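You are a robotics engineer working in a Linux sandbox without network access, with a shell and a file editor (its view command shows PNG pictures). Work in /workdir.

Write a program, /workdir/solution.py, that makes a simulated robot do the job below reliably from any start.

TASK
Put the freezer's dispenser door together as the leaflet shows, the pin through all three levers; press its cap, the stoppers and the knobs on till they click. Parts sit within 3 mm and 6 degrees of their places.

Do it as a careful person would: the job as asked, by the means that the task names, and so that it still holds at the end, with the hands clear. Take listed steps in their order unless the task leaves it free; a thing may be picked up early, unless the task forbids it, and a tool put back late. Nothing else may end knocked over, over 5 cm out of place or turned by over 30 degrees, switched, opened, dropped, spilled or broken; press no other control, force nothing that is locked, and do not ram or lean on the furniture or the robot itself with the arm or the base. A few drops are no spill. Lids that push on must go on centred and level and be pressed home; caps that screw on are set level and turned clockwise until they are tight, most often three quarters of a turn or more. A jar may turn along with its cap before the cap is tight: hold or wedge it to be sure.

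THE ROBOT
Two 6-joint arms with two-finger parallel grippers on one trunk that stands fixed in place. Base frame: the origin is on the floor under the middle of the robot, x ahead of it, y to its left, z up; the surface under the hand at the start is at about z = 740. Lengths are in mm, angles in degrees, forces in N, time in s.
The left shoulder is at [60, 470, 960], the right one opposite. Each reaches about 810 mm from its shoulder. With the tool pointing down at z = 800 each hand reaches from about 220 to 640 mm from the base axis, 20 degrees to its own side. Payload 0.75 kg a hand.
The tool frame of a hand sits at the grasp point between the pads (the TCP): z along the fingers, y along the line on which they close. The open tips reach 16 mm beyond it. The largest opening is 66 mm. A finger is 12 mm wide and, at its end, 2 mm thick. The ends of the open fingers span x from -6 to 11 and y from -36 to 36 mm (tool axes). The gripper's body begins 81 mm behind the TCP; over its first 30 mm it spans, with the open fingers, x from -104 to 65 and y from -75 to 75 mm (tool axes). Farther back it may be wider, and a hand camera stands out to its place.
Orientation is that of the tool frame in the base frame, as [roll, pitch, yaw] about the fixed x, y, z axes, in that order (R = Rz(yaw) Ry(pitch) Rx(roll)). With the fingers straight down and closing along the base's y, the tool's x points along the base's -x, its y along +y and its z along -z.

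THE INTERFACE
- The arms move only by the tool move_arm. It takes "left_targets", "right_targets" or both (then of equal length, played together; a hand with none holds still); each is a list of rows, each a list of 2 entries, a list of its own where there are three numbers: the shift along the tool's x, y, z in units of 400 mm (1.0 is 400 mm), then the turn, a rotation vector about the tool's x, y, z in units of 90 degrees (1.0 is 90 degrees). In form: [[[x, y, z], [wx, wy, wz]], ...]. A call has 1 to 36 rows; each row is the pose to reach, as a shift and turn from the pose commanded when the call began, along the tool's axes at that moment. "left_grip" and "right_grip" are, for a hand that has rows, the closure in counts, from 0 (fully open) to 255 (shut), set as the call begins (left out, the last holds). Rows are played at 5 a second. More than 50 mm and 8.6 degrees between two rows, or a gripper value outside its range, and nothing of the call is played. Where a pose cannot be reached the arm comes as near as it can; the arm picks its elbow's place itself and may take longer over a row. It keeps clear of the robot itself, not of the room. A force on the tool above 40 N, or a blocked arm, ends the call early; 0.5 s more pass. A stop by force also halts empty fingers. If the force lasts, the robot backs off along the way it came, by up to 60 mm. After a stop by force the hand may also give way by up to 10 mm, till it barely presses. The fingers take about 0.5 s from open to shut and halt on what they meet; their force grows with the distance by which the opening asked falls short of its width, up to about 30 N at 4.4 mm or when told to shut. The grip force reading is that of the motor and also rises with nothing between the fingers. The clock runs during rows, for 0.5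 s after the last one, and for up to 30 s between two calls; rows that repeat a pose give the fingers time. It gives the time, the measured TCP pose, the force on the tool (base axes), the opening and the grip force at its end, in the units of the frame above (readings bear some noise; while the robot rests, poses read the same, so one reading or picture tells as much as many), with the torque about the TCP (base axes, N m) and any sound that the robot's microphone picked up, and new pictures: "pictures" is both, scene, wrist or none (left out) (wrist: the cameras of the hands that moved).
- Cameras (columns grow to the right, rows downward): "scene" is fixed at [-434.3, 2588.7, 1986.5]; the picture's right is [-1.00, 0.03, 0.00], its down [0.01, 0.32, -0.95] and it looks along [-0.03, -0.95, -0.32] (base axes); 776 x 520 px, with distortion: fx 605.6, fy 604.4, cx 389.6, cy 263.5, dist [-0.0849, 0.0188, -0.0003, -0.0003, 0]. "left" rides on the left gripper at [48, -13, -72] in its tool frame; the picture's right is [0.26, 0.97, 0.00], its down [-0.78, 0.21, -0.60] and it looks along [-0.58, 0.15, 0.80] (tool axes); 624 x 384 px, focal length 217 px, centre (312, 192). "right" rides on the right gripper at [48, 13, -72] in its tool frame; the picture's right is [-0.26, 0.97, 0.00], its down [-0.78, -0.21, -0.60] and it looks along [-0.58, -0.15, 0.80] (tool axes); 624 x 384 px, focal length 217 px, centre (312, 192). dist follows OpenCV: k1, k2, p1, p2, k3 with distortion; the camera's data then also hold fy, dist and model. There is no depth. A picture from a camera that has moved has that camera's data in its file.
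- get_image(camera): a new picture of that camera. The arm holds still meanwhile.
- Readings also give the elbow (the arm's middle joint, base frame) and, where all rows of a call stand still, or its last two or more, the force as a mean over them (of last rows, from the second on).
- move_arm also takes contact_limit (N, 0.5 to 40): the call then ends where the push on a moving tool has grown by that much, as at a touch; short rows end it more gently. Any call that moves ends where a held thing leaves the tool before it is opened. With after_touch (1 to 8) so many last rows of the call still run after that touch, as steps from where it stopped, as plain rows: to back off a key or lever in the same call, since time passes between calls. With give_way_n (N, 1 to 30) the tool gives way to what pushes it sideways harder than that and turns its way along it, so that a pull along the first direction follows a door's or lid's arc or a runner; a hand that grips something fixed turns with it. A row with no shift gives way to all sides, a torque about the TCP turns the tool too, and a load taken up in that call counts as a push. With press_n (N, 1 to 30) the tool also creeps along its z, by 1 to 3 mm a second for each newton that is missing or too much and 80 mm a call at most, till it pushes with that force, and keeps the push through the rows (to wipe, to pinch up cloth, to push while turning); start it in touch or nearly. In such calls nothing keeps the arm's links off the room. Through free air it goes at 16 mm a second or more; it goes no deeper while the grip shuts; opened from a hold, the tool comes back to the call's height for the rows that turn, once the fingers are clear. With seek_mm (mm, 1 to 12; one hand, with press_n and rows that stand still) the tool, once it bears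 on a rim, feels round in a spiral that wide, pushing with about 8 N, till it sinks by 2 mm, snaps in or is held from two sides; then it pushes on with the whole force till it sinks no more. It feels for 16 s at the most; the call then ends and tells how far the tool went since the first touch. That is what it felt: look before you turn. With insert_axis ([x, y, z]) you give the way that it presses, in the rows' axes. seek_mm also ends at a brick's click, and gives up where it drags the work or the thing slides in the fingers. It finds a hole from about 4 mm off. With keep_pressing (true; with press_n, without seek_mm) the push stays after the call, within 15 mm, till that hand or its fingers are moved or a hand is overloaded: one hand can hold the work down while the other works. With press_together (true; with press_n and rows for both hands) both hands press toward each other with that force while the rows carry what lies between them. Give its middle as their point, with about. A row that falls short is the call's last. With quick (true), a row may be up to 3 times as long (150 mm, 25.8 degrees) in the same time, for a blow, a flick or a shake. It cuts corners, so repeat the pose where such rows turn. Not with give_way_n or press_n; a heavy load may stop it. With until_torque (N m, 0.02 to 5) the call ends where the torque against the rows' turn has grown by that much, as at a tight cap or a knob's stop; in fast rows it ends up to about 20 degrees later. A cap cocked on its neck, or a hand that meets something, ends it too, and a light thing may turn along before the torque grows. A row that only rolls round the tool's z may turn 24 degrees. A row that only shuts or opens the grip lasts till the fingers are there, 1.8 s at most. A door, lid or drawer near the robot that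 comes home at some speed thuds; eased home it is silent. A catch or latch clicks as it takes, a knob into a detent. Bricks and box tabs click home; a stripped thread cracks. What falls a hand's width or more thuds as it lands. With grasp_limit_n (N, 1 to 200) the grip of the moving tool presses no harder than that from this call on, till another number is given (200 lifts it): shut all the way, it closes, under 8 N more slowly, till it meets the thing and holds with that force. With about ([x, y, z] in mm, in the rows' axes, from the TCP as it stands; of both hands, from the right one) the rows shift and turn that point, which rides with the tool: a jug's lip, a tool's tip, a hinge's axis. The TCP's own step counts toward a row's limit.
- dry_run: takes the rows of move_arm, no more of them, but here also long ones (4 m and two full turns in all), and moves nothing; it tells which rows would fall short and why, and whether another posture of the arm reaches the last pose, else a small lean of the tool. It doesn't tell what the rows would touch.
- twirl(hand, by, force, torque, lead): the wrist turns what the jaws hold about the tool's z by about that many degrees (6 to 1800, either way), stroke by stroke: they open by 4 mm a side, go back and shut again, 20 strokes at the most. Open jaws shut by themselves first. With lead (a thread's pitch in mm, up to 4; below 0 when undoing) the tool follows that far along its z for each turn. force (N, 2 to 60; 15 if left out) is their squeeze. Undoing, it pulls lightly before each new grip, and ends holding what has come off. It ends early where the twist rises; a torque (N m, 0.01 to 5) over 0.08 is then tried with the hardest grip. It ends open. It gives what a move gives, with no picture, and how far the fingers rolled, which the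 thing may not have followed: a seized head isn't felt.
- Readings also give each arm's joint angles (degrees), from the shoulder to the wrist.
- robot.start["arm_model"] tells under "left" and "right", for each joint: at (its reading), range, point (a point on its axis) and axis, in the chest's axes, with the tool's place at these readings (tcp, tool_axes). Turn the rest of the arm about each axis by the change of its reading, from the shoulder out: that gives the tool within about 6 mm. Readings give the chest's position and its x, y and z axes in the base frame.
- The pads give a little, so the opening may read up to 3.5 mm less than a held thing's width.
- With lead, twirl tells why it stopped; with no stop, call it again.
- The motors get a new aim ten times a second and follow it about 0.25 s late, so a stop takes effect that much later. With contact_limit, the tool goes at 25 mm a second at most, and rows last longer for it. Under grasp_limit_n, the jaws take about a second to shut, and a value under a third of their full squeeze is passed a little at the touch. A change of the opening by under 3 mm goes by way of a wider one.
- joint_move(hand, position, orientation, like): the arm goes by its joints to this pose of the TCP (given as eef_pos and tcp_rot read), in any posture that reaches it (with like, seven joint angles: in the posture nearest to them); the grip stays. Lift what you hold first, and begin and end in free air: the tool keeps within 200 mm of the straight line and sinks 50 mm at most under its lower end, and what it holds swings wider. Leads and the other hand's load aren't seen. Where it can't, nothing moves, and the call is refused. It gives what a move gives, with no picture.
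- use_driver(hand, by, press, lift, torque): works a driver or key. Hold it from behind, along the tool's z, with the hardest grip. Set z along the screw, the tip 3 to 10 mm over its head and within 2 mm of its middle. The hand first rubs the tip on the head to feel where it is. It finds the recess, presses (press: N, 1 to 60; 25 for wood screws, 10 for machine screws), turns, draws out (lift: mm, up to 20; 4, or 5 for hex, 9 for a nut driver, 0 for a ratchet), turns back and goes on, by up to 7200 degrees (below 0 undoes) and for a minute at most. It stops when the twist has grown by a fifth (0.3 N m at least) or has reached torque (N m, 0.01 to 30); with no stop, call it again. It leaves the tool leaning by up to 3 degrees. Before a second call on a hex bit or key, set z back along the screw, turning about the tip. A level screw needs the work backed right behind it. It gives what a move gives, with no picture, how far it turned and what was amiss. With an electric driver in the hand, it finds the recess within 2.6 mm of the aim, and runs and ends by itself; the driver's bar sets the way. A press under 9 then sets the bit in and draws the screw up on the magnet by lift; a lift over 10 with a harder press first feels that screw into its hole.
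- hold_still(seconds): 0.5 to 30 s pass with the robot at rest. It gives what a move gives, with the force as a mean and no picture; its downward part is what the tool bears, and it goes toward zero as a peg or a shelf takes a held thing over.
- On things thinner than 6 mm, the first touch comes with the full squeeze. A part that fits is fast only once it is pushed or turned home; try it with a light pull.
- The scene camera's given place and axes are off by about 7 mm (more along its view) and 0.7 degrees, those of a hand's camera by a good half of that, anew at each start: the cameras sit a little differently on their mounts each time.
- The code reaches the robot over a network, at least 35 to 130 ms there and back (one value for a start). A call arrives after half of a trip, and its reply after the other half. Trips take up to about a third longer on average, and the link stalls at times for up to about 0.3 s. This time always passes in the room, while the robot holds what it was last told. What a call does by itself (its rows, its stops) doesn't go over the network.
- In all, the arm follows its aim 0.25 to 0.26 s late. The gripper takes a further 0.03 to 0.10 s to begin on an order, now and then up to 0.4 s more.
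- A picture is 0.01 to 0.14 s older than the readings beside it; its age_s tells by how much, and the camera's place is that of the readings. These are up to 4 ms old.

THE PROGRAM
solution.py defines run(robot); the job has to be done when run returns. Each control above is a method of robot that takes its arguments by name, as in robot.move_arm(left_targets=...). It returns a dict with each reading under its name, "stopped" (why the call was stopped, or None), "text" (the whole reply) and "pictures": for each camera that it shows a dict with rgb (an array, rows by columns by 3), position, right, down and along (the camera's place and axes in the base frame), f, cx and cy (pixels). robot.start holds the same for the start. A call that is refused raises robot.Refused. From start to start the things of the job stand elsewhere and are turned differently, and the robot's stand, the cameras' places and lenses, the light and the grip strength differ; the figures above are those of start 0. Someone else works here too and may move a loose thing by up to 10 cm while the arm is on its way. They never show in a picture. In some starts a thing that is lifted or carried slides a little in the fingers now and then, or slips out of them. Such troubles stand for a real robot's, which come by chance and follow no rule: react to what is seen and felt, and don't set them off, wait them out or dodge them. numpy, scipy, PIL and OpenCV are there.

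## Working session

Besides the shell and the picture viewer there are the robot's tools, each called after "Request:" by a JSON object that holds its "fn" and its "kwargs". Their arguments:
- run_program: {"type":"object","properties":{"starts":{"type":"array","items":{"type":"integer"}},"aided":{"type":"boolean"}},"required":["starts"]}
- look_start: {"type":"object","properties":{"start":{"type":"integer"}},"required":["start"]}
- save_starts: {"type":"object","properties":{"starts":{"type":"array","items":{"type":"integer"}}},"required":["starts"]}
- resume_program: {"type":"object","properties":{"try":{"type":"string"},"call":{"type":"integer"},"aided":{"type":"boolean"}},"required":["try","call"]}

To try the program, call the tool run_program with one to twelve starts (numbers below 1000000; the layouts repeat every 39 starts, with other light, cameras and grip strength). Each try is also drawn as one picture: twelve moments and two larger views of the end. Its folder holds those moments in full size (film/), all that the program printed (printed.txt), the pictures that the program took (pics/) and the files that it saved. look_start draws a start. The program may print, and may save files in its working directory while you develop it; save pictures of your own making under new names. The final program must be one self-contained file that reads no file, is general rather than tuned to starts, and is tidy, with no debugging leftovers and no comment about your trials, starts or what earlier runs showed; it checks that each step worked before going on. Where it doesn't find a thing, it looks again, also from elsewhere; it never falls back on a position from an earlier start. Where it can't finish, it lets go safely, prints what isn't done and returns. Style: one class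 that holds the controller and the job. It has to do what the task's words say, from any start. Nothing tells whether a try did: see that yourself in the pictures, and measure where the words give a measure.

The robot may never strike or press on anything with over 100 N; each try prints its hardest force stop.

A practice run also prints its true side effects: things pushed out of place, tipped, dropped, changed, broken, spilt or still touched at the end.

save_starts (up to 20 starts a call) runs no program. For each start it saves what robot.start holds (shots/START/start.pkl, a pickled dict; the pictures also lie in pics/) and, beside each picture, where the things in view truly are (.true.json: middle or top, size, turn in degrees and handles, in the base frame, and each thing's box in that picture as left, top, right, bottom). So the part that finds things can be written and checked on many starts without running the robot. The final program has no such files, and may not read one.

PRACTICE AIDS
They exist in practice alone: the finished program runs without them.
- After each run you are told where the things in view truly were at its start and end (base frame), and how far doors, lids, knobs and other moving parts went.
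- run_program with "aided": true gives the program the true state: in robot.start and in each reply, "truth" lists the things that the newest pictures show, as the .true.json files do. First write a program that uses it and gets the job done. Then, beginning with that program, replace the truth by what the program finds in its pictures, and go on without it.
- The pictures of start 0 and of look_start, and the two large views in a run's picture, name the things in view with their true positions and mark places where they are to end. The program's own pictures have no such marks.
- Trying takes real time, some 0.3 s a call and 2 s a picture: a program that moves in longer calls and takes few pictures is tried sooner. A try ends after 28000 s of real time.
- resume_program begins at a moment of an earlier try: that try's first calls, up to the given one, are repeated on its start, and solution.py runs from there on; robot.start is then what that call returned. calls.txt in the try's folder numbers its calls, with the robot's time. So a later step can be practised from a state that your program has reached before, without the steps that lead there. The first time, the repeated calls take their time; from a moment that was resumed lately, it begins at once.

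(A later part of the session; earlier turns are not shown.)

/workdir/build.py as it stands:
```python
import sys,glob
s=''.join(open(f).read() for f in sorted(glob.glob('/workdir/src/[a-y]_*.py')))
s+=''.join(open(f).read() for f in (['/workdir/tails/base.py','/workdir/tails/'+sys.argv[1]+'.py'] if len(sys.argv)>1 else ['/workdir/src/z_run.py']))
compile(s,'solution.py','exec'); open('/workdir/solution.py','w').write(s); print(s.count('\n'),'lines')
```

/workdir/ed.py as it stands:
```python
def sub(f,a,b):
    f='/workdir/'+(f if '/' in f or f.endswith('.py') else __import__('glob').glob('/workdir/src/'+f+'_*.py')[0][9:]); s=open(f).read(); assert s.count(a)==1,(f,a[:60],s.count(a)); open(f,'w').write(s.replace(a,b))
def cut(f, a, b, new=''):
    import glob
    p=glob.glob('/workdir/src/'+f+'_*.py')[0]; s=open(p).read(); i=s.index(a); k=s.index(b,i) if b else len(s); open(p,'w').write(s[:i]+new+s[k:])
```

```bash
cd /workdir && export OMP_NUM_THREADS=1 && grep -h "RESULT.*lever" runs/028_*/notes.txt runs/03[01]_*/notes.txt | sed 's/.*\[ *\(-\?[0-9.]*\) .*/\1/' | sort -n | awk '{a[NR]=$1} END{print NR, a[1],a[2],a[3],a[4],a[5],a[6],"...",a[int(NR/2)],"...",a[NR-2],a[NR-1],a[NR]}'; grep -c . /dev/null; grep -h "RESULT" runs/028_*/notes.txt runs/03[01]_*/notes.txt | grep -v lever | python -c "
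import sys,re,collections,numpy as np
D=collections.defaultdict(list)
for l in sys.stdin:
    v=re.findall(r'-?\d+\.\d*',l)
    if len(v)>=6: D[l.split('[')[1].split()[-1]].append(float(v[2]))
    else: print(l.strip())
for k,v in D.items(): print(k,len(v),np.percentile(v,[0,5,50,95,100]).round(1))
"; cat > /tmp/e44.py <<'EOF'
from ed import sub, cut
sub('i', "home = error[:3] @ task.kind.way > -1.8", "home = error[:3] @ task.kind.way > -task.kind.play")
sub('j', "error[:3] @ task.kind.way < -2.2:", "error[:3] @ task.kind.way < -task.kind.play - 0.4:")
sub('c', """             clicks=False):
""", """             clicks=False, play=1.8):
""")
sub('c', """    most, and lets go of it so much short of its seat. The nose goes first, the crown last.\"\"\"""",
 """    most, and lets go of it so much short of its seat; within play of the seat it counts as home. The nose goes first,
    the crown last.\"\"\"""")
sub('c', "                  clicks=clicks, costs=", "                  clicks=clicks, play=play, costs=")
sub('c', "way=X, axis=8, short=1.8)", "way=X, axis=8, short=1.8, play=2.7)")
sub('e', "self.robot, self.mishaps = robot, (RuntimeError, robot.Refused)", "self.robot, self.mishaps = robot, (RuntimeError, ValueError, robot.Refused)")
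EOF
PYTHONPATH=$PYTHONPATH:/workdir python /tmp/e44.py && timeout 300 python fake.py start34 | tail -3; python build.py; cp solution.py final_v1.py; cp -r src src_v1
```

```text
98 -3.7 -2.7 -2.3 -2.1 -2. -1.9 ... -0. ... 1. 1.1 1.9
0
[565] RESULT middle valve None False
valve 94 [-1.4 -0.9  0.   0.9  7.7]
stopper 62 [-1.4 -0.9 -0.2  0.6  0.9]
pin 28 [-0.9 -0.5 -0.   0.6  0.8]
cap 28 [-3.8 -3.5 -1.5  0.2  0.5]
knob 84 [-2.2 -1.4 -0.   0.9  1.1]
start34 vL1 vL3 vL9>R0 sR1 sR2 lL0 lR2 lR4 pR4 cL4 kL5 kR1 kR0 margin 8.1 306 114s
1960 lines
```

Request:
{"fn": "run_program", "kwargs": {"starts": [270,234,235,236,237,239,240,245], "aided": false}}

```text
start 270: the program ran to its end; ended at 1095 s after 595 calls; force stops 0; side effects: none; picture: runs/033_start270/film.png
truly, at the start (base frame, mm): draw valve middle [287.0, 43.0, 784.0], turned 110.0 degrees; draw lever middle [510.0, 249.0, 785.0], turned -121.0 degrees; twist valve middle [381.0, 282.0, 784.0], turned 50.0 degrees; draw lever middle [373.0, 359.0, 785.0], turned 16.0 degrees; draw valve middle [493.0, 185.0, 784.0], turned 69.0 degrees; draw lever middle [560.0, 110.0, 785.0], turned -137.0 degrees; pivot pin middle [295.0, -276.0, 762.0], turned 0.0 degrees; lever knob middle [548.0, -102.0, 761.0], turned 150.0 degrees; lever knob middle [352.0, -252.0, 761.0], turned -103.0 degrees; lever knob middle [522.0, -210.0, 761.0], turned -4.0 degrees; prime stopper middle [522.0, -356.0, 764.0], turned 150.0 degrees; prime stopper middle [237.0, -336.0, 764.0], turned -163.0 degrees; pin cap middle [519.0, -55.0, 752.0], turned -9.0 degrees; dispenser door middle [419.0, -50.0, 809.0], turned -90.0 degrees; leaflet middle [733.0, 44.0, 873.0], turned -88.0 degrees
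truly, at the end (base frame, mm): draw valve middle [420.0, 5.0, 828.0], turned 110.0 degrees; draw lever middle [402.0, 5.0, 891.0], turned -90.0 degrees; twist valve middle [420.0, -50.0, 828.0], turned 17.0 degrees; draw lever middle [402.0, -104.0, 891.0], turned -90.0 degrees; draw valve middle [420.0, -104.0, 828.0], turned 37.0 degrees; draw lever middle [402.0, -49.0, 891.0], turned -90.0 degrees; pivot pin middle [386.0, -55.0, 857.0], turned 0.0 degrees; lever knob middle [394.0, 5.0, 942.0], turned 166.0 degrees; lever knob middle [394.0, -49.0, 942.0], turned -88.0 degrees; lever knob middle [394.0, -104.0, 942.0], turned 30.0 degrees; prime stopper middle [428.0, 34.0, 840.0], turned -154.0 degrees; prime stopper middle [428.0, -134.0, 840.0], turned 133.0 degrees; pin cap middle [386.0, 40.0, 857.0], turned -180.0 degrees; ring binder middle [720.0, -630.0, 899.0], turned -90.0 degrees
cream knob: the part isn't where it was
The door is put together.

start 234: the program ran to its end; ended at 1184 s after 637 calls; force stops 0; side effects: none; picture: runs/033_start234/film.png
truly, at the start (base frame, mm): draw valve middle [541.0, 178.0, 784.0], turned 156.0 degrees; draw lever middle [661.0, 234.0, 785.0], turned -46.0 degrees; twist valve middle [565.0, 367.0, 784.0], turned -74.0 degrees; draw lever middle [461.0, 257.0, 785.0], turned -121.0 degrees; draw valve middle [522.0, 282.0, 784.0], turned 99.0 degrees; draw lever middle [313.0, 282.0, 785.0], turned -40.0 degrees; pivot pin middle [345.0, -226.0, 762.0], turned 0.0 degrees; lever knob middle [621.0, -230.0, 761.0], turned 145.0 degrees; lever knob middle [428.0, -201.0, 761.0], turned 148.0 degrees; lever knob middle [587.0, -360.0, 761.0], turned -145.0 degrees; prime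 stopper middle [606.0, -309.0, 764.0], turned 151.0 degrees; pin cap middle [447.0, 406.0, 752.0], turned -20.0 degrees; dispenser door middle [469.0, 0.0, 809.0], turned -90.0 degrees
truly, at the end (base frame, mm): draw valve middle [470.0, -54.0, 828.0], turned 121.0 degrees; draw lever middle [452.0, -55.0, 891.0], turned -91.0 degrees; twist valve middle [470.0, 0.0, 828.0], turned -121.0 degrees; draw lever middle [451.0, 0.0, 891.0], turned -90.0 degrees; draw valve middle [470.0, 55.0, 828.0], turned 91.0 degrees; draw lever middle [452.0, 55.0, 891.0], turned -90.0 degrees; pivot pin middle [436.0, -5.0, 857.0], turned 0.0 degrees; lever knob middle [444.0, 55.0, 942.0], turned 179.0 degrees; lever knob middle [443.0, 0.0, 942.0], turned 164.0 degrees; lever knob middle [444.0, -55.0, 942.0], turned -114.0 degrees; prime stopper middle [478.0, 84.0, 840.0], turned 15.0 degrees; prime stopper middle [478.0, -84.0, 840.0], turned -137.0 degrees; pin cap middle [436.0, 90.0, 857.0], turned 0.0 degrees
right lever: the part has shifted in the fingers
right lever: the part isn't where it was
The door is put together.

start 235: the program ran to its end; ended at 1279 s after 698 calls; force stops 0; side effects: none; picture: runs/033_start235/film.png
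truly, at the start (base frame, mm): draw valve middle [493.0, 352.0, 784.0], turned 95.0 degrees; draw lever middle [355.0, 432.0, 785.0], turned 93.0 degrees; twist valve middle [598.0, 146.0, 784.0], turned -85.0 degrees; draw lever middle [295.0, 265.0, 785.0], turned 83.0 degrees; draw valve middle [377.0, 274.0, 784.0], turned -36.0 degrees; draw lever middle [615.0, 342.0, 785.0], turned 1.0 degrees; pivot pin middle [345.0, -226.0, 762.0], turned 0.0 degrees; lever knob middle [590.0, -259.0, 761.0], turned -96.0 degrees; lever knob middle [565.0, -156.0, 761.0], turned 107.0 degrees; prime stopper middle [494.0, -461.0, 764.0], turned 58.0 degrees; prime stopper middle [586.0, -431.0, 764.0], turned 27.0 degrees; dispenser door middle [469.0, 0.0, 809.0], turned -90.0 degrees
truly, at the end (base frame, mm): draw valve middle [470.0, 55.0, 828.0], turned 80.0 degrees; draw lever middle [451.0, 1.0, 891.0], turned -90.0 degrees; twist valve middle [470.0, 0.0, 828.0], turned -117.0 degrees; draw lever middle [453.0, -54.0, 891.0], turned -90.0 degrees; draw valve middle [470.0, -55.0, 828.0], turned -36.0 degrees; draw lever middle [452.0, 55.0, 891.0], turned -90.0 degrees; pivot pin middle [436.0, -4.0, 857.0], turned 0.0 degrees; lever knob middle [444.0, 55.0, 942.0], turned -72.0 degrees; lever knob middle [443.0, 1.0, 942.0], turned -12.0 degrees; prime stopper middle [478.0, -84.0, 840.0], turned 141.0 degrees; prime stopper middle [478.0, 84.0, 840.0], turned 61.0 degrees; pin cap middle [436.0, 91.0, 857.0], turned -180.0 degrees
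left valve: the part isn't where it was
cream knob: the part isn't where it was
The door is put together.

start 236: the program ran to its end; ended at 1184 s after 640 calls; force stops 0; side effects: none; picture: runs/033_start236/film.png
truly, at the start (base frame, mm): draw valve middle [482.0, 220.0, 784.0], turned -81.0 degrees; draw lever middle [402.0, 162.0, 785.0], turned 23.0 degrees; twist valve middle [506.0, 97.0, 784.0], turned -53.0 degrees; draw lever middle [325.0, -63.0, 785.0], turned -138.0 degrees; draw valve middle [287.0, 191.0, 784.0], turned -78.0 degrees; draw lever middle [587.0, 205.0, 785.0], turned -152.0 degrees; pivot pin middle [345.0, -326.0, 762.0], turned 0.0 degrees; lever knob middle [600.0, -216.0, 761.0], turned -10.0 degrees; lever knob middle [394.0, -399.0, 761.0], turned -172.0 degrees; lever knob middle [433.0, -325.0, 761.0], turned -45.0 degrees; prime stopper middle [577.0, -18.0, 764.0], turned -101.0 degrees; pin cap middle [306.0, 49.0, 752.0], turned -111.0 degrees; dispenser door middle [469.0, -100.0, 809.0], turned -90.0 degrees
truly, at the end (base frame, mm): draw valve middle [470.0, -46.0, 828.0], turned -104.0 degrees; draw lever middle [452.0, -155.0, 891.0], turned -90.0 degrees; twist valve middle [470.0, -101.0, 828.0], turned -94.0 degrees; draw lever middle [452.0, -100.0, 891.0], turned -90.0 degrees; draw valve middle [470.0, -155.0, 828.0], turned -150.0 degrees; draw lever middle [452.0, -45.0, 891.0], turned -90.0 degrees; pivot pin middle [436.0, -105.0, 857.0], turned 0.0 degrees; lever knob middle [444.0, -45.0, 942.0], turned 13.0 degrees; prime stopper middle [478.0, -184.0, 840.0], turned 174.0 degrees; prime stopper middle [478.0, -16.0, 840.0], turned -44.0 degrees; pin cap middle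 [436.0, -10.0, 857.0], turned 0.0 degrees; dispenser door middle [469.0, -100.0, 809.0], turned -90.0 degrees
cap: the part isn't where it was
The door is put together.

start 237: the program ran to its end; ended at 998 s after 588 calls; force stops 0; side effects: none; picture: runs/033_start237/film.png
truly, at the start (base frame, mm): draw valve middle [402.0, 167.0, 784.0], turned 110.0 degrees; draw lever middle [397.0, -2.0, 785.0], turned -180.0 degrees; twist valve middle [688.0, 238.0, 784.0], turned 176.0 degrees; draw lever middle [553.0, 110.0, 785.0], turned 175.0 degrees; draw valve middle [663.0, 184.0, 784.0], turned 17.0 degrees; draw lever middle [479.0, 343.0, 785.0], turned 146.0 degrees; pivot pin middle [395.0, -326.0, 762.0], turned 0.0 degrees; lever knob middle [348.0, -263.0, 761.0], turned -16.0 degrees; lever knob middle [667.0, -453.0, 761.0], turned -67.0 degrees; lever knob middle [620.0, -295.0, 761.0], turned 108.0 degrees; prime stopper middle [626.0, -141.0, 764.0], turned 65.0 degrees; prime stopper middle [577.0, -336.0, 764.0], turned 122.0 degrees; pin cap middle [380.0, -191.0, 752.0], turned -163.0 degrees; dispenser door middle [519.0, -100.0, 809.0], turned -90.0 degrees
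truly, at the end (base frame, mm): draw valve middle [520.0, -155.0, 828.0], turned 61.0 degrees; draw lever middle [502.0, -45.0, 891.0], turned -90.0 degrees; twist valve middle [520.0, -100.0, 828.0], turned 107.0 degrees; draw lever middle [503.0, -154.0, 891.0], turned -90.0 degrees; draw valve middle [520.0, -45.0, 828.0], turned -22.0 degrees; draw lever middle [502.0, -99.0, 891.0], turned -90.0 degrees; pivot pin middle [486.0, -104.0, 857.0], turned 0.0 degrees; lever knob middle [494.0, -45.0, 942.0], turned 24.0 degrees; lever knob middle [494.0, -99.0, 942.0], turned -26.0 degrees; lever knob middle [495.0, -154.0, 942.0], turned 126.0 degrees; prime stopper middle [528.0, -16.0, 840.0], turned 170.0 degrees; pin cap middle [486.0, -9.0, 857.0], turned 0.0 degrees; dispenser door middle [519.0, -100.0, 809.0], turned -90.0 degrees
The door is put together.

start 239: the program ran to its end; ended at 1112 s after 624 calls; force stops 0; side effects: none; picture: runs/033_start239/film.png
truly, at the start (base frame, mm): draw valve middle [589.0, 228.0, 784.0], turned 62.0 degrees; draw lever middle [428.0, 458.0, 785.0], turned -139.0 degrees; twist valve middle [505.0, 480.0, 784.0], turned 165.0 degrees; draw lever middle [441.0, 251.0, 785.0], turned -100.0 degrees; draw valve middle [654.0, 100.0, 784.0], turned -113.0 degrees; draw lever middle [642.0, 9.0, 785.0], turned 174.0 degrees; pivot pin middle [395.0, -176.0, 762.0], turned 0.0 degrees; lever knob middle [749.0, -306.0, 761.0], turned -26.0 degrees; lever knob middle [622.0, -266.0, 761.0], turned -56.0 degrees; lever knob middle [330.0, -103.0, 761.0], turned 8.0 degrees; prime stopper middle [407.0, -27.0, 764.0], turned -96.0 degrees; prime stopper middle [687.0, -113.0, 764.0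], turned 3.0 degrees; pin cap middle [639.0, 249.0, 752.0], turned 21.0 degrees; dispenser door middle [519.0, 50.0, 809.0], turned -90.0 degrees
truly, at the end (base frame, mm): draw valve middle [521.0, 106.0, 828.0], turned 62.0 degrees; draw lever middle [503.0, 51.0, 891.0], turned -89.0 degrees; twist valve middle [521.0, 51.0, 828.0], turned 141.0 degrees; draw lever middle [503.0, 106.0, 891.0], turned -90.0 degrees; draw valve middle [521.0, -4.0, 828.0], turned -62.0 degrees; draw lever middle [502.0, -4.0, 891.0], turned -89.0 degrees; pivot pin middle [486.0, 46.0, 857.0], turned 0.0 degrees; lever knob middle [495.0, 106.0, 942.0], turned 25.0 degrees; lever knob middle [495.0, 51.0, 942.0], turned -53.0 degrees; lever knob middle [494.0, -4.0, 942.0], turned 26.0 degrees; prime stopper middle [528.0, 134.0, 840.0], turned -144.0 degrees; prime stopper middle [528.0, -34.0, 840.0], turned 76.0 degrees; pin cap middle [486.0, 141.0, 857.0], turned -180.0 degrees
The door is put together.

start 240: the program ran to its end; ended at 962 s after 543 calls; force stops 0; side effects: none; picture: runs/033_start240/film.png
truly, at the start (base frame, mm): draw valve middle [612.0, 365.0, 784.0], turned 117.0 degrees; draw lever middle [495.0, 230.0, 785.0], turned 68.0 degrees; twist valve middle [358.0, 143.0, 784.0], turned 73.0 degrees; draw lever middle [387.0, 305.0, 785.0], turned -163.0 degrees; draw valve middle [386.0, -40.0, 784.0], turned 148.0 degrees; draw lever middle [623.0, 141.0, 785.0], turned 144.0 degrees; pivot pin middle [345.0, -226.0, 762.0], turned 0.0 degrees; lever knob middle [714.0, -233.0, 761.0], turned -50.0 degrees; lever knob middle [403.0, -166.0, 761.0], turned 41.0 degrees; lever knob middle [563.0, -376.0, 761.0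], turned -80.0 degrees; prime stopper middle [582.0, -95.0, 764.0], turned 31.0 degrees; prime stopper middle [610.0, 48.0, 764.0], turned 96.0 degrees; pin cap middle [318.0, -81.0, 752.0], turned -33.0 degrees; dispenser door middle [469.0, 0.0, 809.0], turned -90.0 degrees
truly, at the end (base frame, mm): draw valve middle [470.0, 55.0, 828.0], turned 100.0 degrees; draw lever middle [452.0, 1.0, 891.0], turned -90.0 degrees; twist valve middle [470.0, 1.0, 828.0], turned 91.0 degrees; draw lever middle [452.0, 55.0, 891.0], turned -91.0 degrees; draw lever middle [452.0, -54.0, 891.0], turned -90.0 degrees; pivot pin middle [436.0, -5.0, 857.0], turned 0.0 degrees; lever knob middle [444.0, 55.0, 942.0], turned -11.0 degrees; lever knob middle [444.0, 1.0, 942.0], turned 37.0 degrees; lever knob middle [444.0, -54.0, 942.0], turned -38.0 degrees; prime stopper middle [478.0, -84.0, 840.0], turned 110.0 degrees; prime stopper middle [478.0, 84.0, 840.0], turned 63.0 degrees; pin cap middle [436.0, 90.0, 857.0], turned -180.0 degrees
The door is put together.

start 245: the program ran to its end; ended at 1094 s after 589 calls; force stops 0; side effects: none; picture: runs/033_start245/film.png
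truly, at the start (base frame, mm): draw valve middle [332.0, 19.0, 784.0], turned 0.0 degrees; draw lever middle [497.0, 216.0, 785.0], turned -145.0 degrees; twist valve middle [438.0, 242.0, 784.0], turned -97.0 degrees; draw lever middle [442.0, 323.0, 785.0], turned -35.0 degrees; draw valve middle [292.0, -32.0, 784.0], turned 58.0 degrees; draw lever middle [337.0, -90.0, 785.0], turned 85.0 degrees; pivot pin middle [345.0, -326.0, 762.0], turned 0.0 degrees; lever knob middle [614.0, -355.0, 761.0], turned 68.0 degrees; lever knob middle [429.0, -402.0, 761.0], turned 40.0 degrees; lever knob middle [633.0, -289.0, 761.0], turned -156.0 degrees; prime stopper middle [322.0, -195.0, 764.0], turned -61.0 degrees; prime stopper middle [619.0, -143.0, 764.0], turned 20.0 degrees; dispenser door middle [469.0, -100.0, 809.0], turned -90.0 degrees
truly, at the end (base frame, mm): draw valve middle [470.0, -156.0, 828.0], turned -40.0 degrees; draw lever middle [451.0, -156.0, 891.0], turned -89.0 degrees; twist valve middle [470.0, -101.0, 828.0], turned -42.0 degrees; draw lever middle [451.0, -45.0, 891.0], turned -89.0 degrees; draw valve middle [470.0, -45.0, 828.0], turned 25.0 degrees; draw lever middle [452.0, -100.0, 891.0], turned -90.0 degrees; pivot pin middle [436.0, -105.0, 857.0], turned 0.0 degrees; lever knob middle [443.0, -45.0, 942.0], turned 109.0 degrees; lever knob middle [443.0, -100.0, 942.0], turned 83.0 degrees; lever knob middle [443.0, -156.0, 942.0], turned -131.0 degrees; prime stopper middle [478.0, -16.0, 840.0], turned -45.0 degrees; prime stopper middle [478.0, -184.0, 840.0], turned 116.0 degrees; pin cap middle [435.0, -10.0, 857.0], turned -180.0 degrees; dispenser door middle [469.0, -100.0, 809.0], turned -90.0 degrees
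pink knob: the part isn't where it was
The door is put together.
```

```bash
cd /workdir; cmp solution.py final_v1.py; ls runs/033_start236; ls runs/033_start236/pics | tail -8; head -3 runs/033_start236/calls.txt; grep -c -i "snap" runs/033_start*/calls.txt runs/033_start*/printed.txt | head -4; ls runs/033_start236/pics/*.json | tail -1 | xargs cat | head -c 900
```

```text
calls.txt
film
film.png
pics
printed.txt
solution.py
684_left.json
684_left.png
686_left.json
686_left.png
687_left.json
687_left.png
689_left.json
689_left.png
1 0.8 s joint_move
2 1.7 s joint_move
3 4.0 s move_arm
runs/033_start234/calls.txt:0
runs/033_start235/calls.txt:0
runs/033_start236/calls.txt:0
runs/033_start237/calls.txt:0
{"position": [406.0, 82.6, 933.6], "right": [0.7895, 0.5643, -0.2413], "down": [0.265, 0.0412, 0.9634], "along": [0.5536, -0.8246, -0.117], "f": 217.2, "cx": 312.0, "cy": 192.0, "age_s": 0.021}
```

```bash
cd /workdir && cat > ends.py <<'EOF'
# ends.py RUN: the last review picture of each hand, upright, for every start of a run
import sys,glob,cv2,numpy as np,json
rows=[]
for d in sorted(glob.glob('runs/%s_*'%sys.argv[1])):
    ims=[]
    for h in ('left','right'):
        fs=sorted(glob.glob(d+'/pics/*_%s.png'%h),key=lambda f:int(f.split('/')[-1].split('_')[0]))
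        im=cv2.imread(fs[-1])[::-1,::-1][60:384,112:512].copy(); im=(255*(im/255.)**.7).astype(np.uint8)
        cv2.putText(im,d.split('start')[1]+' '+h,(4,16),0,.55,(0,255,255),2); ims.append(im)
    rows.append(np.hstack(ims))
while len(rows)%2: rows.append(rows[0]*0)
cv2.imwrite('m.png',np.vstack([np.hstack(rows[i:i+2]) for i in range(0,len(rows),2)]))
EOF
python ends.py 033
```

```text
(no output)
```

View /workdir/m.png

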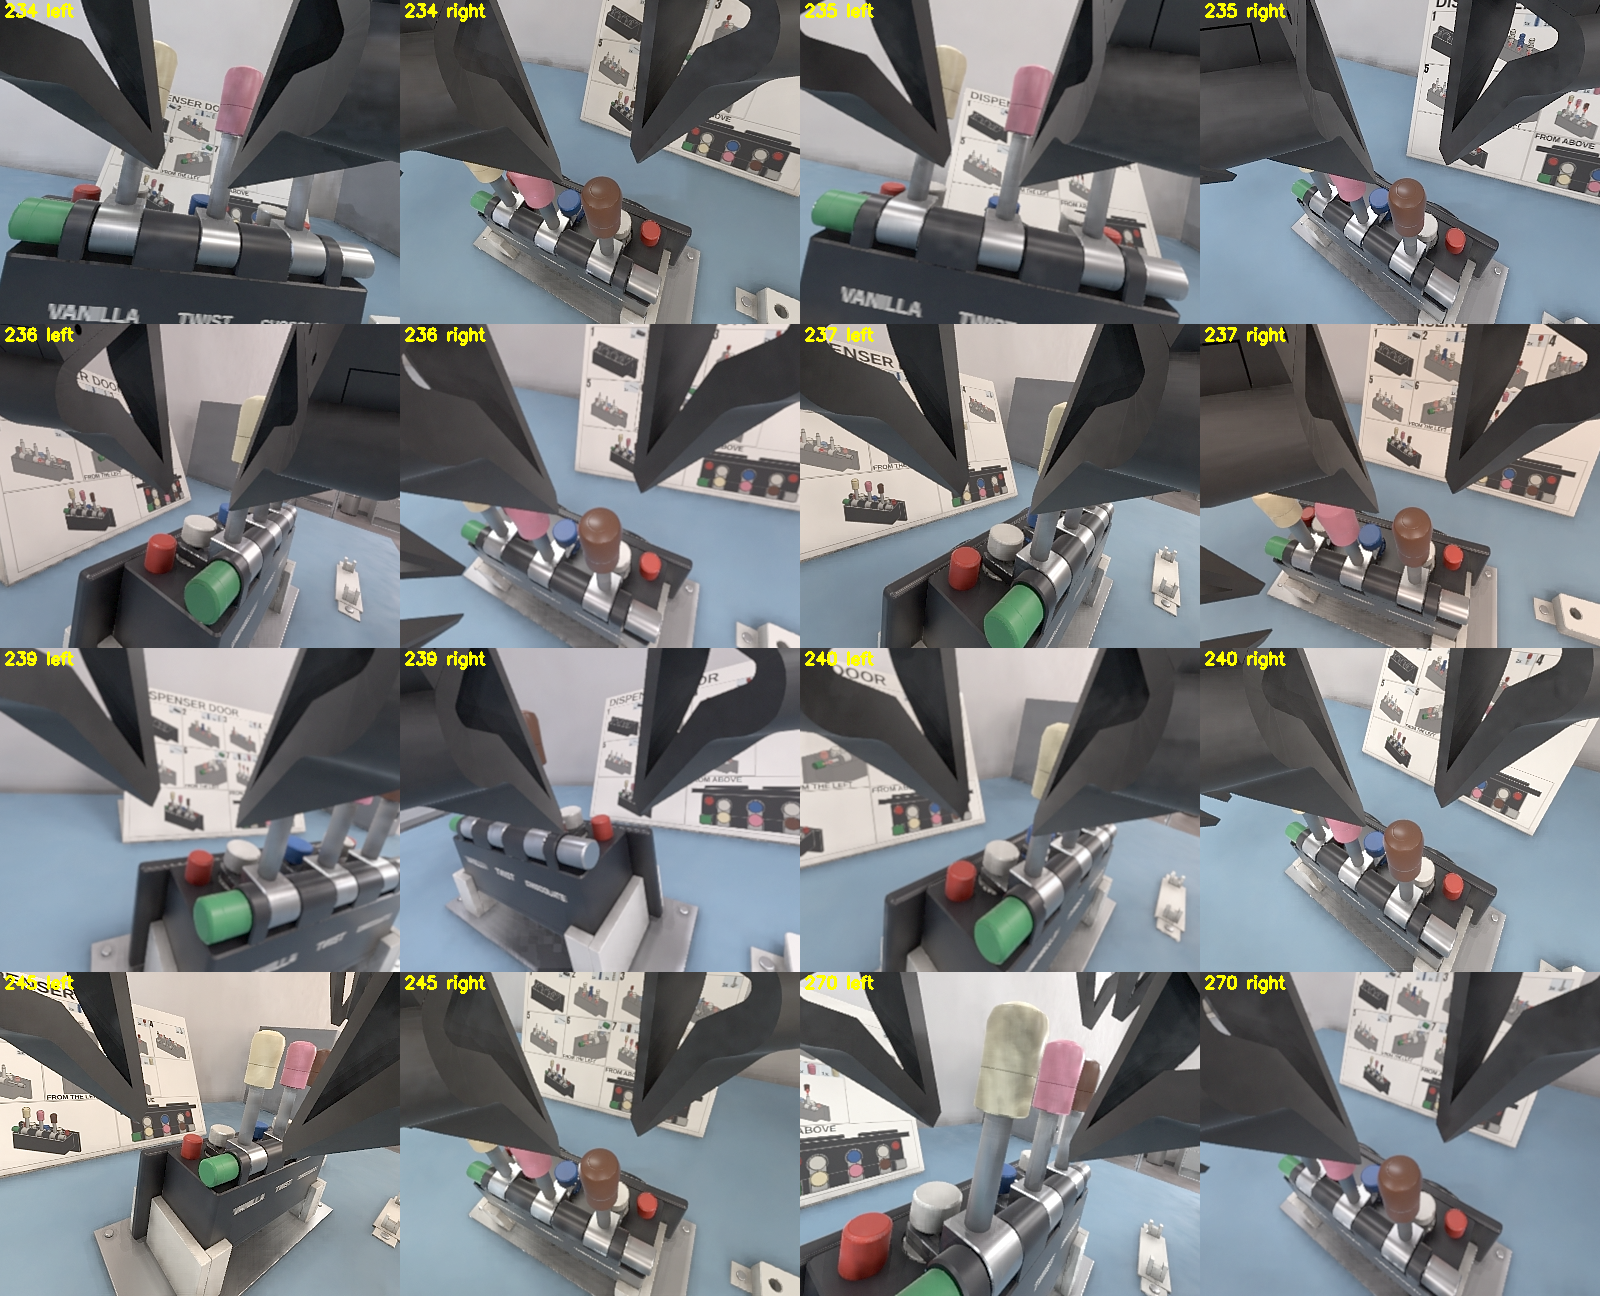

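```bash
cd /workdir && cmp solution.py final_v1.py && echo same && wc -l solution.py && ls | head -80
```

```text
same
1960 solution.py
__pycache__
allp.pkl
ba0.pkl
ba0.py
blk.py
blk2.py
blk3.py
blk4.py
build.py
cal.pkl
cal2.pkl
col.py
cov.py
crop.py
cs.py
cv.py
cv2_.py
dev.py
df.py
doorfit.pkl
doorfit.py
dp.pkl
dump.py
ed.py
ends.py
ev.py
fake.py
ff.py
final_v1.py
fingerfit.py
fk2.py
fl.py
fp.pkl
fr.py
ft.py
fv.py
fv2.py
gm.py
hc.py
hc2.py
hf.py
hg.py
hg2.py
hg3.py
hold.py
hs.py
hs2.py
kin0.py
kin1.py
lag.py
lay.png
lay.py
lb.py
lib.py
m.png
m0.png
m1.png
m2.png
maps
mask_left.png
mask_right.png
mh.py
mj.py
mont.py
mv.py
mv2.py
p0.txt
p1.txt
partfit.py
pics
plan0.py
plan1.py
plot.py
pt.py
runs
shots
slips.py
solution.py
src
```

Request:
{"fn": "run_program", "kwargs": {"starts": [238,241,242,249,253,260,262]}}

```text
start 238: the program ran to its end; ended at 1041 s after 581 calls; force stops 0; side effects: none; picture: runs/034_start238/film.png
truly, at the start (base frame, mm): draw valve middle [532.0, 318.0, 784.0], turned -63.0 degrees; draw lever middle [410.0, 174.0, 785.0], turned -158.0 degrees; twist valve middle [480.0, 130.0, 784.0], turned 163.0 degrees; draw lever middle [425.0, 352.0, 785.0], turned 66.0 degrees; draw valve middle [653.0, 278.0, 784.0], turned 50.0 degrees; draw lever middle [587.0, -2.0, 785.0], turned -168.0 degrees; pivot pin middle [345.0, -326.0, 762.0], turned 0.0 degrees; lever knob middle [300.0, -238.0, 761.0], turned -100.0 degrees; lever knob middle [632.0, -389.0, 761.0], turned 110.0 degrees; prime stopper middle [344.0, -172.0, 764.0], turned -22.0 degrees; pin cap middle [289.0, 1.0, 752.0], turned -109.0 degrees; dispenser door middle [469.0, -100.0, 809.0], turned -90.0 degrees
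truly, at the end (base frame, mm): draw valve middle [470.0, -155.0, 828.0], turned -136.0 degrees; draw lever middle [451.0, -45.0, 891.0], turned -90.0 degrees; twist valve middle [470.0, -100.0, 828.0], turned 115.0 degrees; draw lever middle [452.0, -100.0, 891.0], turned -91.0 degrees; draw valve middle [470.0, -45.0, 828.0], turned 0.0 degrees; draw lever middle [452.0, -155.0, 891.0], turned -90.0 degrees; pivot pin middle [436.0, -105.0, 857.0], turned 0.0 degrees; lever knob middle [444.0, -100.0, 942.0], turned -38.0 degrees; lever knob middle [444.0, -155.0, 942.0], turned 141.0 degrees; prime stopper middle [478.0, -16.0, 840.0], turned -129.0 degrees; prime stopper middle [478.0, -184.0, 840.0], turned -142.0 degrees; pin cap middle [436.0, -10.0, 857.0], turned 0.0 degrees; dispenser door middle [469.0, -100.0, 809.0], turned -90.0 degrees
cap: the part isn't where it was
The door is put together.

start 241: the program ran to its end; ended at 1060 s after 580 calls; force stops 0; side effects: none; picture: runs/034_start241/film.png
truly, at the start (base frame, mm): draw valve middle [604.0, 360.0, 784.0], turned 126.0 degrees; draw lever middle [467.0, 420.0, 785.0], turned -80.0 degrees; twist valve middle [606.0, 30.0, 784.0], turned 89.0 degrees; draw lever middle [347.0, 280.0, 785.0], turned -101.0 degrees; draw valve middle [415.0, 276.0, 784.0], turned -3.0 degrees; draw lever middle [522.0, 226.0, 785.0], turned -155.0 degrees; pivot pin middle [345.0, -226.0, 762.0], turned 0.0 degrees; lever knob middle [560.0, -160.0, 761.0], turned 17.0 degrees; lever knob middle [585.0, -87.0, 761.0], turned -113.0 degrees; lever knob middle [582.0, -358.0, 761.0], turned -114.0 degrees; prime stopper middle [363.0, -20.0, 764.0], turned 174.0 degrees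; prime stopper middle [404.0, -210.0, 764.0], turned 122.0 degrees; pin cap middle [458.0, 334.0, 752.0], turned -15.0 degrees; dispenser door middle [469.0, 0.0, 809.0], turned -90.0 degrees
truly, at the end (base frame, mm): draw valve middle [470.0, 54.0, 828.0], turned 70.0 degrees; draw lever middle [452.0, 0.0, 891.0], turned -90.0 degrees; twist valve middle [471.0, 0.0, 828.0], turned 137.0 degrees; draw lever middle [452.0, 54.0, 891.0], turned -90.0 degrees; draw valve middle [470.0, -55.0, 828.0], turned -10.0 degrees; draw lever middle [453.0, -55.0, 891.0], turned -89.0 degrees; pivot pin middle [436.0, -5.0, 857.0], turned 0.0 degrees; lever knob middle [444.0, 54.0, 942.0], turned 28.0 degrees; lever knob middle [443.0, 0.0, 942.0], turned -158.0 degrees; lever knob middle [445.0, -55.0, 942.0], turned -76.0 degrees; prime stopper middle [478.0, 84.0, 840.0], turned 126.0 degrees; prime stopper middle [478.0, -84.0, 840.0], turned 170.0 degrees; pin cap middle [436.0, 90.0, 857.0], turned 0.0 degrees
The door is put together.

start 242: the program ran to its end; ended at 991 s after 544 calls; force stops 0; side effects: none; picture: runs/034_start242/film.png
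truly, at the start (base frame, mm): draw lever middle [617.0, 397.0, 785.0], turned -115.0 degrees; twist valve middle [349.0, 307.0, 784.0], turned 154.0 degrees; draw lever middle [307.0, 210.0, 785.0], turned 179.0 degrees; draw valve middle [241.0, 309.0, 784.0], turned 80.0 degrees; draw lever middle [427.0, 243.0, 785.0], turned -14.0 degrees; pivot pin middle [295.0, -176.0, 762.0], turned 0.0 degrees; lever knob middle [445.0, -342.0, 761.0], turned -32.0 degrees; lever knob middle [529.0, -36.0, 761.0], turned -149.0 degrees; lever knob middle [511.0, -178.0, 761.0], turned 109.0 degrees; prime stopper middle [504.0, -135.0, 764.0], turned 26.0 degrees; prime stopper middle [382.0, -309.0, 764.0], turned -116.0 degrees; dispenser door middle [419.0, 50.0, 809.0], turned -90.0 degrees; leaflet middle [703.0, 92.0, 873.0], turned -85.0 degrees
truly, at the end (base frame, mm): draw valve middle [420.0, 105.0, 828.0], turned 55.0 degrees; draw lever middle [402.0, 50.0, 891.0], turned -90.0 degrees; twist valve middle [420.0, 50.0, 828.0], turned 124.0 degrees; draw lever middle [402.0, -5.0, 891.0], turned -90.0 degrees; draw valve middle [420.0, -5.0, 828.0], turned 35.0 degrees; draw lever middle [401.0, 105.0, 891.0], turned -89.0 degrees; pivot pin middle [386.0, 45.0, 857.0], turned 0.0 degrees; lever knob middle [393.0, 105.0, 942.0], turned -83.0 degrees; lever knob middle [394.0, 50.0, 942.0], turned 176.0 degrees; lever knob middle [394.0, -5.0, 942.0], turned 133.0 degrees; prime stopper middle [428.0, 134.0, 840.0], turned -173.0 degrees; pin cap middle [385.0, 140.0, 857.0], turned 0.0 degrees; ring binder middle [720.0, -530.0, 899.0], turned -90.0 degrees; dispenser door middle [419.0, 50.0, 809.0], turned -90.0 degrees
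The door is put together.

start 249: the program ran to its end; ended at 1063 s after 608 calls; force stops 0; side effects: none; picture: runs/034_start249/film.png
truly, at the start (base frame, mm): draw valve middle [742.0, 285.0, 784.0], turned -6.0 degrees; draw lever middle [471.0, 401.0, 785.0], turned 69.0 degrees; twist valve middle [625.0, 326.0, 784.0], turned -9.0 degrees; draw lever middle [692.0, 235.0, 785.0], turned 90.0 degrees; draw valve middle [351.0, 259.0, 784.0], turned -85.0 degrees; draw lever middle [567.0, 447.0, 785.0], turned -70.0 degrees; pivot pin middle [395.0, -176.0, 762.0], turned 0.0 degrees; lever knob middle [716.0, -325.0, 761.0], turned 163.0 degrees; lever knob middle [487.0, -275.0, 761.0], turned -17.0 degrees; prime stopper middle [474.0, -128.0, 764.0], turned -57.0 degrees; pin cap middle [565.0, 369.0, 752.0], turned 50.0 degrees; dispenser door middle [519.0, 50.0, 809.0], turned -90.0 degrees
truly, at the end (base frame, mm): draw valve middle [520.0, -5.0, 828.0], turned 10.0 degrees; draw lever middle [502.0, 50.0, 891.0], turned -90.0 degrees; twist valve middle [520.0, 50.0, 828.0], turned -18.0 degrees; draw lever middle [502.0, -5.0, 891.0], turned -90.0 degrees; draw valve middle [520.0, 105.0, 828.0], turned -85.0 degrees; draw lever middle [501.0, 105.0, 891.0], turned -89.0 degrees; pivot pin middle [486.0, 45.0, 857.0], turned 0.0 degrees; lever knob middle [493.0, 105.0, 942.0], turned -180.0 degrees; lever knob middle [494.0, 50.0, 942.0], turned -10.0 degrees; lever knob middle [494.0, -5.0, 942.0], turned -26.0 degrees; prime stopper middle [528.0, -34.0, 840.0], turned -43.0 degrees; prime stopper middle [528.0, 134.0, 840.0], turned -137.0 degrees; pin cap middle [486.0, 140.0, 857.0], turned -180.0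 degrees
The door is put together.

start 253: the program ran to its end; ended at 1176 s after 664 calls; force stops 0; side effects: none; picture: runs/034_start253/film.png
truly, at the start (base frame, mm): draw valve middle [453.0, 298.0, 784.0], turned -144.0 degrees; draw lever middle [606.0, 234.0, 785.0], turned -69.0 degrees; twist valve middle [630.0, 91.0, 784.0], turned -25.0 degrees; draw lever middle [522.0, 256.0, 785.0], turned 4.0 degrees; draw valve middle [369.0, 46.0, 784.0], turned 160.0 degrees; draw lever middle [662.0, 19.0, 785.0], turned -138.0 degrees; pivot pin middle [395.0, -326.0, 762.0], turned 0.0 degrees; lever knob middle [678.0, -171.0, 761.0], turned 45.0 degrees; lever knob middle [651.0, -56.0, 761.0], turned -42.0 degrees; lever knob middle [570.0, -463.0, 761.0], turned 112.0 degrees; prime stopper middle [355.0, -107.0, 764.0], turned 150.0 degrees; prime stopper middle [605.0, -267.0, 764.0], turned -27.0 degrees; pin cap middle [376.0, 103.0, 752.0], turned 70.0 degrees; dispenser door middle [519.0, -100.0, 809.0], turned -90.0 degrees
truly, at the end (base frame, mm): draw valve middle [521.0, -155.0, 828.0], turned 159.0 degrees; draw lever middle [502.0, -45.0, 891.0], turned -90.0 degrees; twist valve middle [520.0, -100.0, 828.0], turned -33.0 degrees; draw lever middle [502.0, -100.0, 891.0], turned -90.0 degrees; draw valve middle [520.0, -45.0, 828.0], turned 122.0 degrees; draw lever middle [502.0, -155.0, 891.0], turned -90.0 degrees; pivot pin middle [486.0, -105.0, 857.0], turned 0.0 degrees; lever knob middle [494.0, -45.0, 942.0], turned 69.0 degrees; lever knob middle [494.0, -100.0, 942.0], turned -30.0 degrees; lever knob middle [494.0, -155.0, 942.0], turned 148.0 degrees; prime stopper middle [528.0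, -16.0, 840.0], turned 142.0 degrees; pin cap middle [486.0, -10.0, 857.0], turned -180.0 degrees; dispenser door middle [519.0, -100.0, 809.0], turned -90.0 degrees
cap: the part isn't where it was
The door is put together.

start 260: the program ran to its end; ended at 1409 s after 756 calls; force stops 1, the hardest at 40 N; side effects: none; picture: runs/034_start260/film.png
truly, at the start (base frame, mm): draw valve middle [425.0, 133.0, 784.0], turned 135.0 degrees; draw lever middle [377.0, 214.0, 785.0], turned -110.0 degrees; twist valve middle [414.0, 55.0, 784.0], turned -159.0 degrees; draw lever middle [402.0, 400.0, 785.0], turned -106.0 degrees; draw valve middle [680.0, 276.0, 784.0], turned -166.0 degrees; draw lever middle [597.0, 230.0, 785.0], turned 99.0 degrees; pivot pin middle [395.0, -276.0, 762.0], turned 0.0 degrees; lever knob middle [631.0, -113.0, 761.0], turned 125.0 degrees; lever knob middle [651.0, -50.0, 761.0], turned 55.0 degrees; lever knob middle [612.0, -398.0, 761.0], turned 18.0 degrees; prime stopper middle [349.0, -124.0, 764.0], turned 151.0 degrees; pin cap middle [482.0, 192.0, 752.0], turned 92.0 degrees; dispenser door middle [519.0, -50.0, 809.0], turned -90.0 degrees
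truly, at the end (base frame, mm): draw valve middle [520.0, -106.0, 828.0], turned 87.0 degrees; draw lever middle [501.0, -51.0, 891.0], turned -90.0 degrees; twist valve middle [520.0, -50.0, 828.0], turned 170.0 degrees; draw lever middle [501.0, -106.0, 891.0], turned -90.0 degrees; draw valve middle [520.0, 5.0, 828.0], turned 148.0 degrees; draw lever middle [502.0, 5.0, 891.0], turned -90.0 degrees; pivot pin middle [485.0, -55.0, 857.0], turned -180.0 degrees; lever knob middle [493.0, 5.0, 942.0], turned 91.0 degrees; lever knob middle [493.0, -51.0, 942.0], turned 69.0 degrees; lever knob middle [493.0, -106.0, 942.0], turned 47.0 degrees; prime stopper middle [528.0, 34.0, 840.0], turned 144.0 degrees; prime stopper middle [528.0, -134.0, 840.0], turned -38.0 degrees; pin cap middle [485.0, 40.0, 857.0], turned -180.0 degrees
right stopper: the arm was held up
The door is put together.

start 262: the program ran to its end; ended at 1411 s after 800 calls; force stops 0; side effects: none; picture: runs/034_start262/film.png
truly, at the start (base frame, mm): draw valve middle [613.0, 340.0, 784.0], turned -166.0 degrees; draw lever middle [710.0, 467.0, 785.0], turned 101.0 degrees; twist valve middle [404.0, 166.0, 784.0], turned 92.0 degrees; draw lever middle [381.0, 9.0, 785.0], turned -110.0 degrees; draw valve middle [385.0, 462.0, 784.0], turned -142.0 degrees; draw lever middle [507.0, 298.0, 785.0], turned -163.0 degrees; pivot pin middle [395.0, -176.0, 762.0], turned 0.0 degrees; lever knob middle [333.0, -142.0, 761.0], turned 105.0 degrees; lever knob middle [602.0, -156.0, 761.0], turned 163.0 degrees; lever knob middle [488.0, -298.0, 761.0], turned -170.0 degrees; prime stopper middle [638.0, -9.0, 764.0], turned 83.0 degrees; prime stopper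 middle [785.0, -341.0, 764.0], turned 12.0 degrees; pin cap middle [607.0, 283.0, 752.0], turned -26.0 degrees; dispenser door middle [519.0, 50.0, 809.0], turned -90.0 degrees
truly, at the end (base frame, mm): draw valve middle [520.0, 104.0, 828.0], turned 154.0 degrees; draw lever middle [502.0, -5.0, 891.0], turned -90.0 degrees; twist valve middle [521.0, 49.0, 828.0], turned 107.0 degrees; draw lever middle [502.0, 50.0, 891.0], turned -90.0 degrees; draw valve middle [521.0, -5.0, 828.0], turned 127.0 degrees; draw lever middle [502.0, 105.0, 891.0], turned -90.0 degrees; lever knob middle [494.0, 50.0, 942.0], turned -154.0 degrees; lever knob middle [494.0, -5.0, 942.0], turned -178.0 degrees; prime stopper middle [528.0, -34.0, 840.0], turned 132.0 degrees; prime stopper middle [528.0, 134.0, 840.0], turned -158.0 degrees; pin cap middle [486.0, 140.0, 857.0], turned 0.0 degrees
left valve: the lever doesn't get down behind the part
The door is put together.
```

```bash
cd /workdir && cat ends.py && OMP_NUM_THREADS=1 python ends.py 034 && ls runs/034_start262 runs/034_start262/film && python -c "
from PIL import Image; print(Image.open('m.png').size)"
```

```text
# ends.py RUN: the last review picture of each hand, upright, for every start of a run
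import sys,glob,cv2,numpy as np,json
rows=[]
for d in sorted(glob.glob('runs/%s_*'%sys.argv[1])):
    ims=[]
    for h in ('left','right'):
        fs=sorted(glob.glob(d+'/pics/*_%s.png'%h),key=lambda f:int(f.split('/')[-1].split('_')[0]))
        im=cv2.imread(fs[-1])[::-1,::-1][60:384,112:512].copy(); im=(255*(im/255.)**.7).astype(np.uint8)
        cv2.putText(im,d.split('start')[1]+' '+h,(4,16),0,.55,(0,255,255),2); ims.append(im)
    rows.append(np.hstack(ims))
while len(rows)%2: rows.append(rows[0]*0)
cv2.imwrite('m.png',np.vstack([np.hstack(rows[i:i+2]) for i in range(0,len(rows),2)]))
runs/034_start262:
calls.txt
film
film.png
pics
printed.txt
solution.py

runs/034_start262/film:
00_0s.png
01_40s.png
02_96s.png
03_158s.png
04_225s.png
05_348s.png
06_481s.png
07_660s.png
08_908s.png
09_1065s.png
10_1244s.png
11_1411s.png
(1600, 1296)
```

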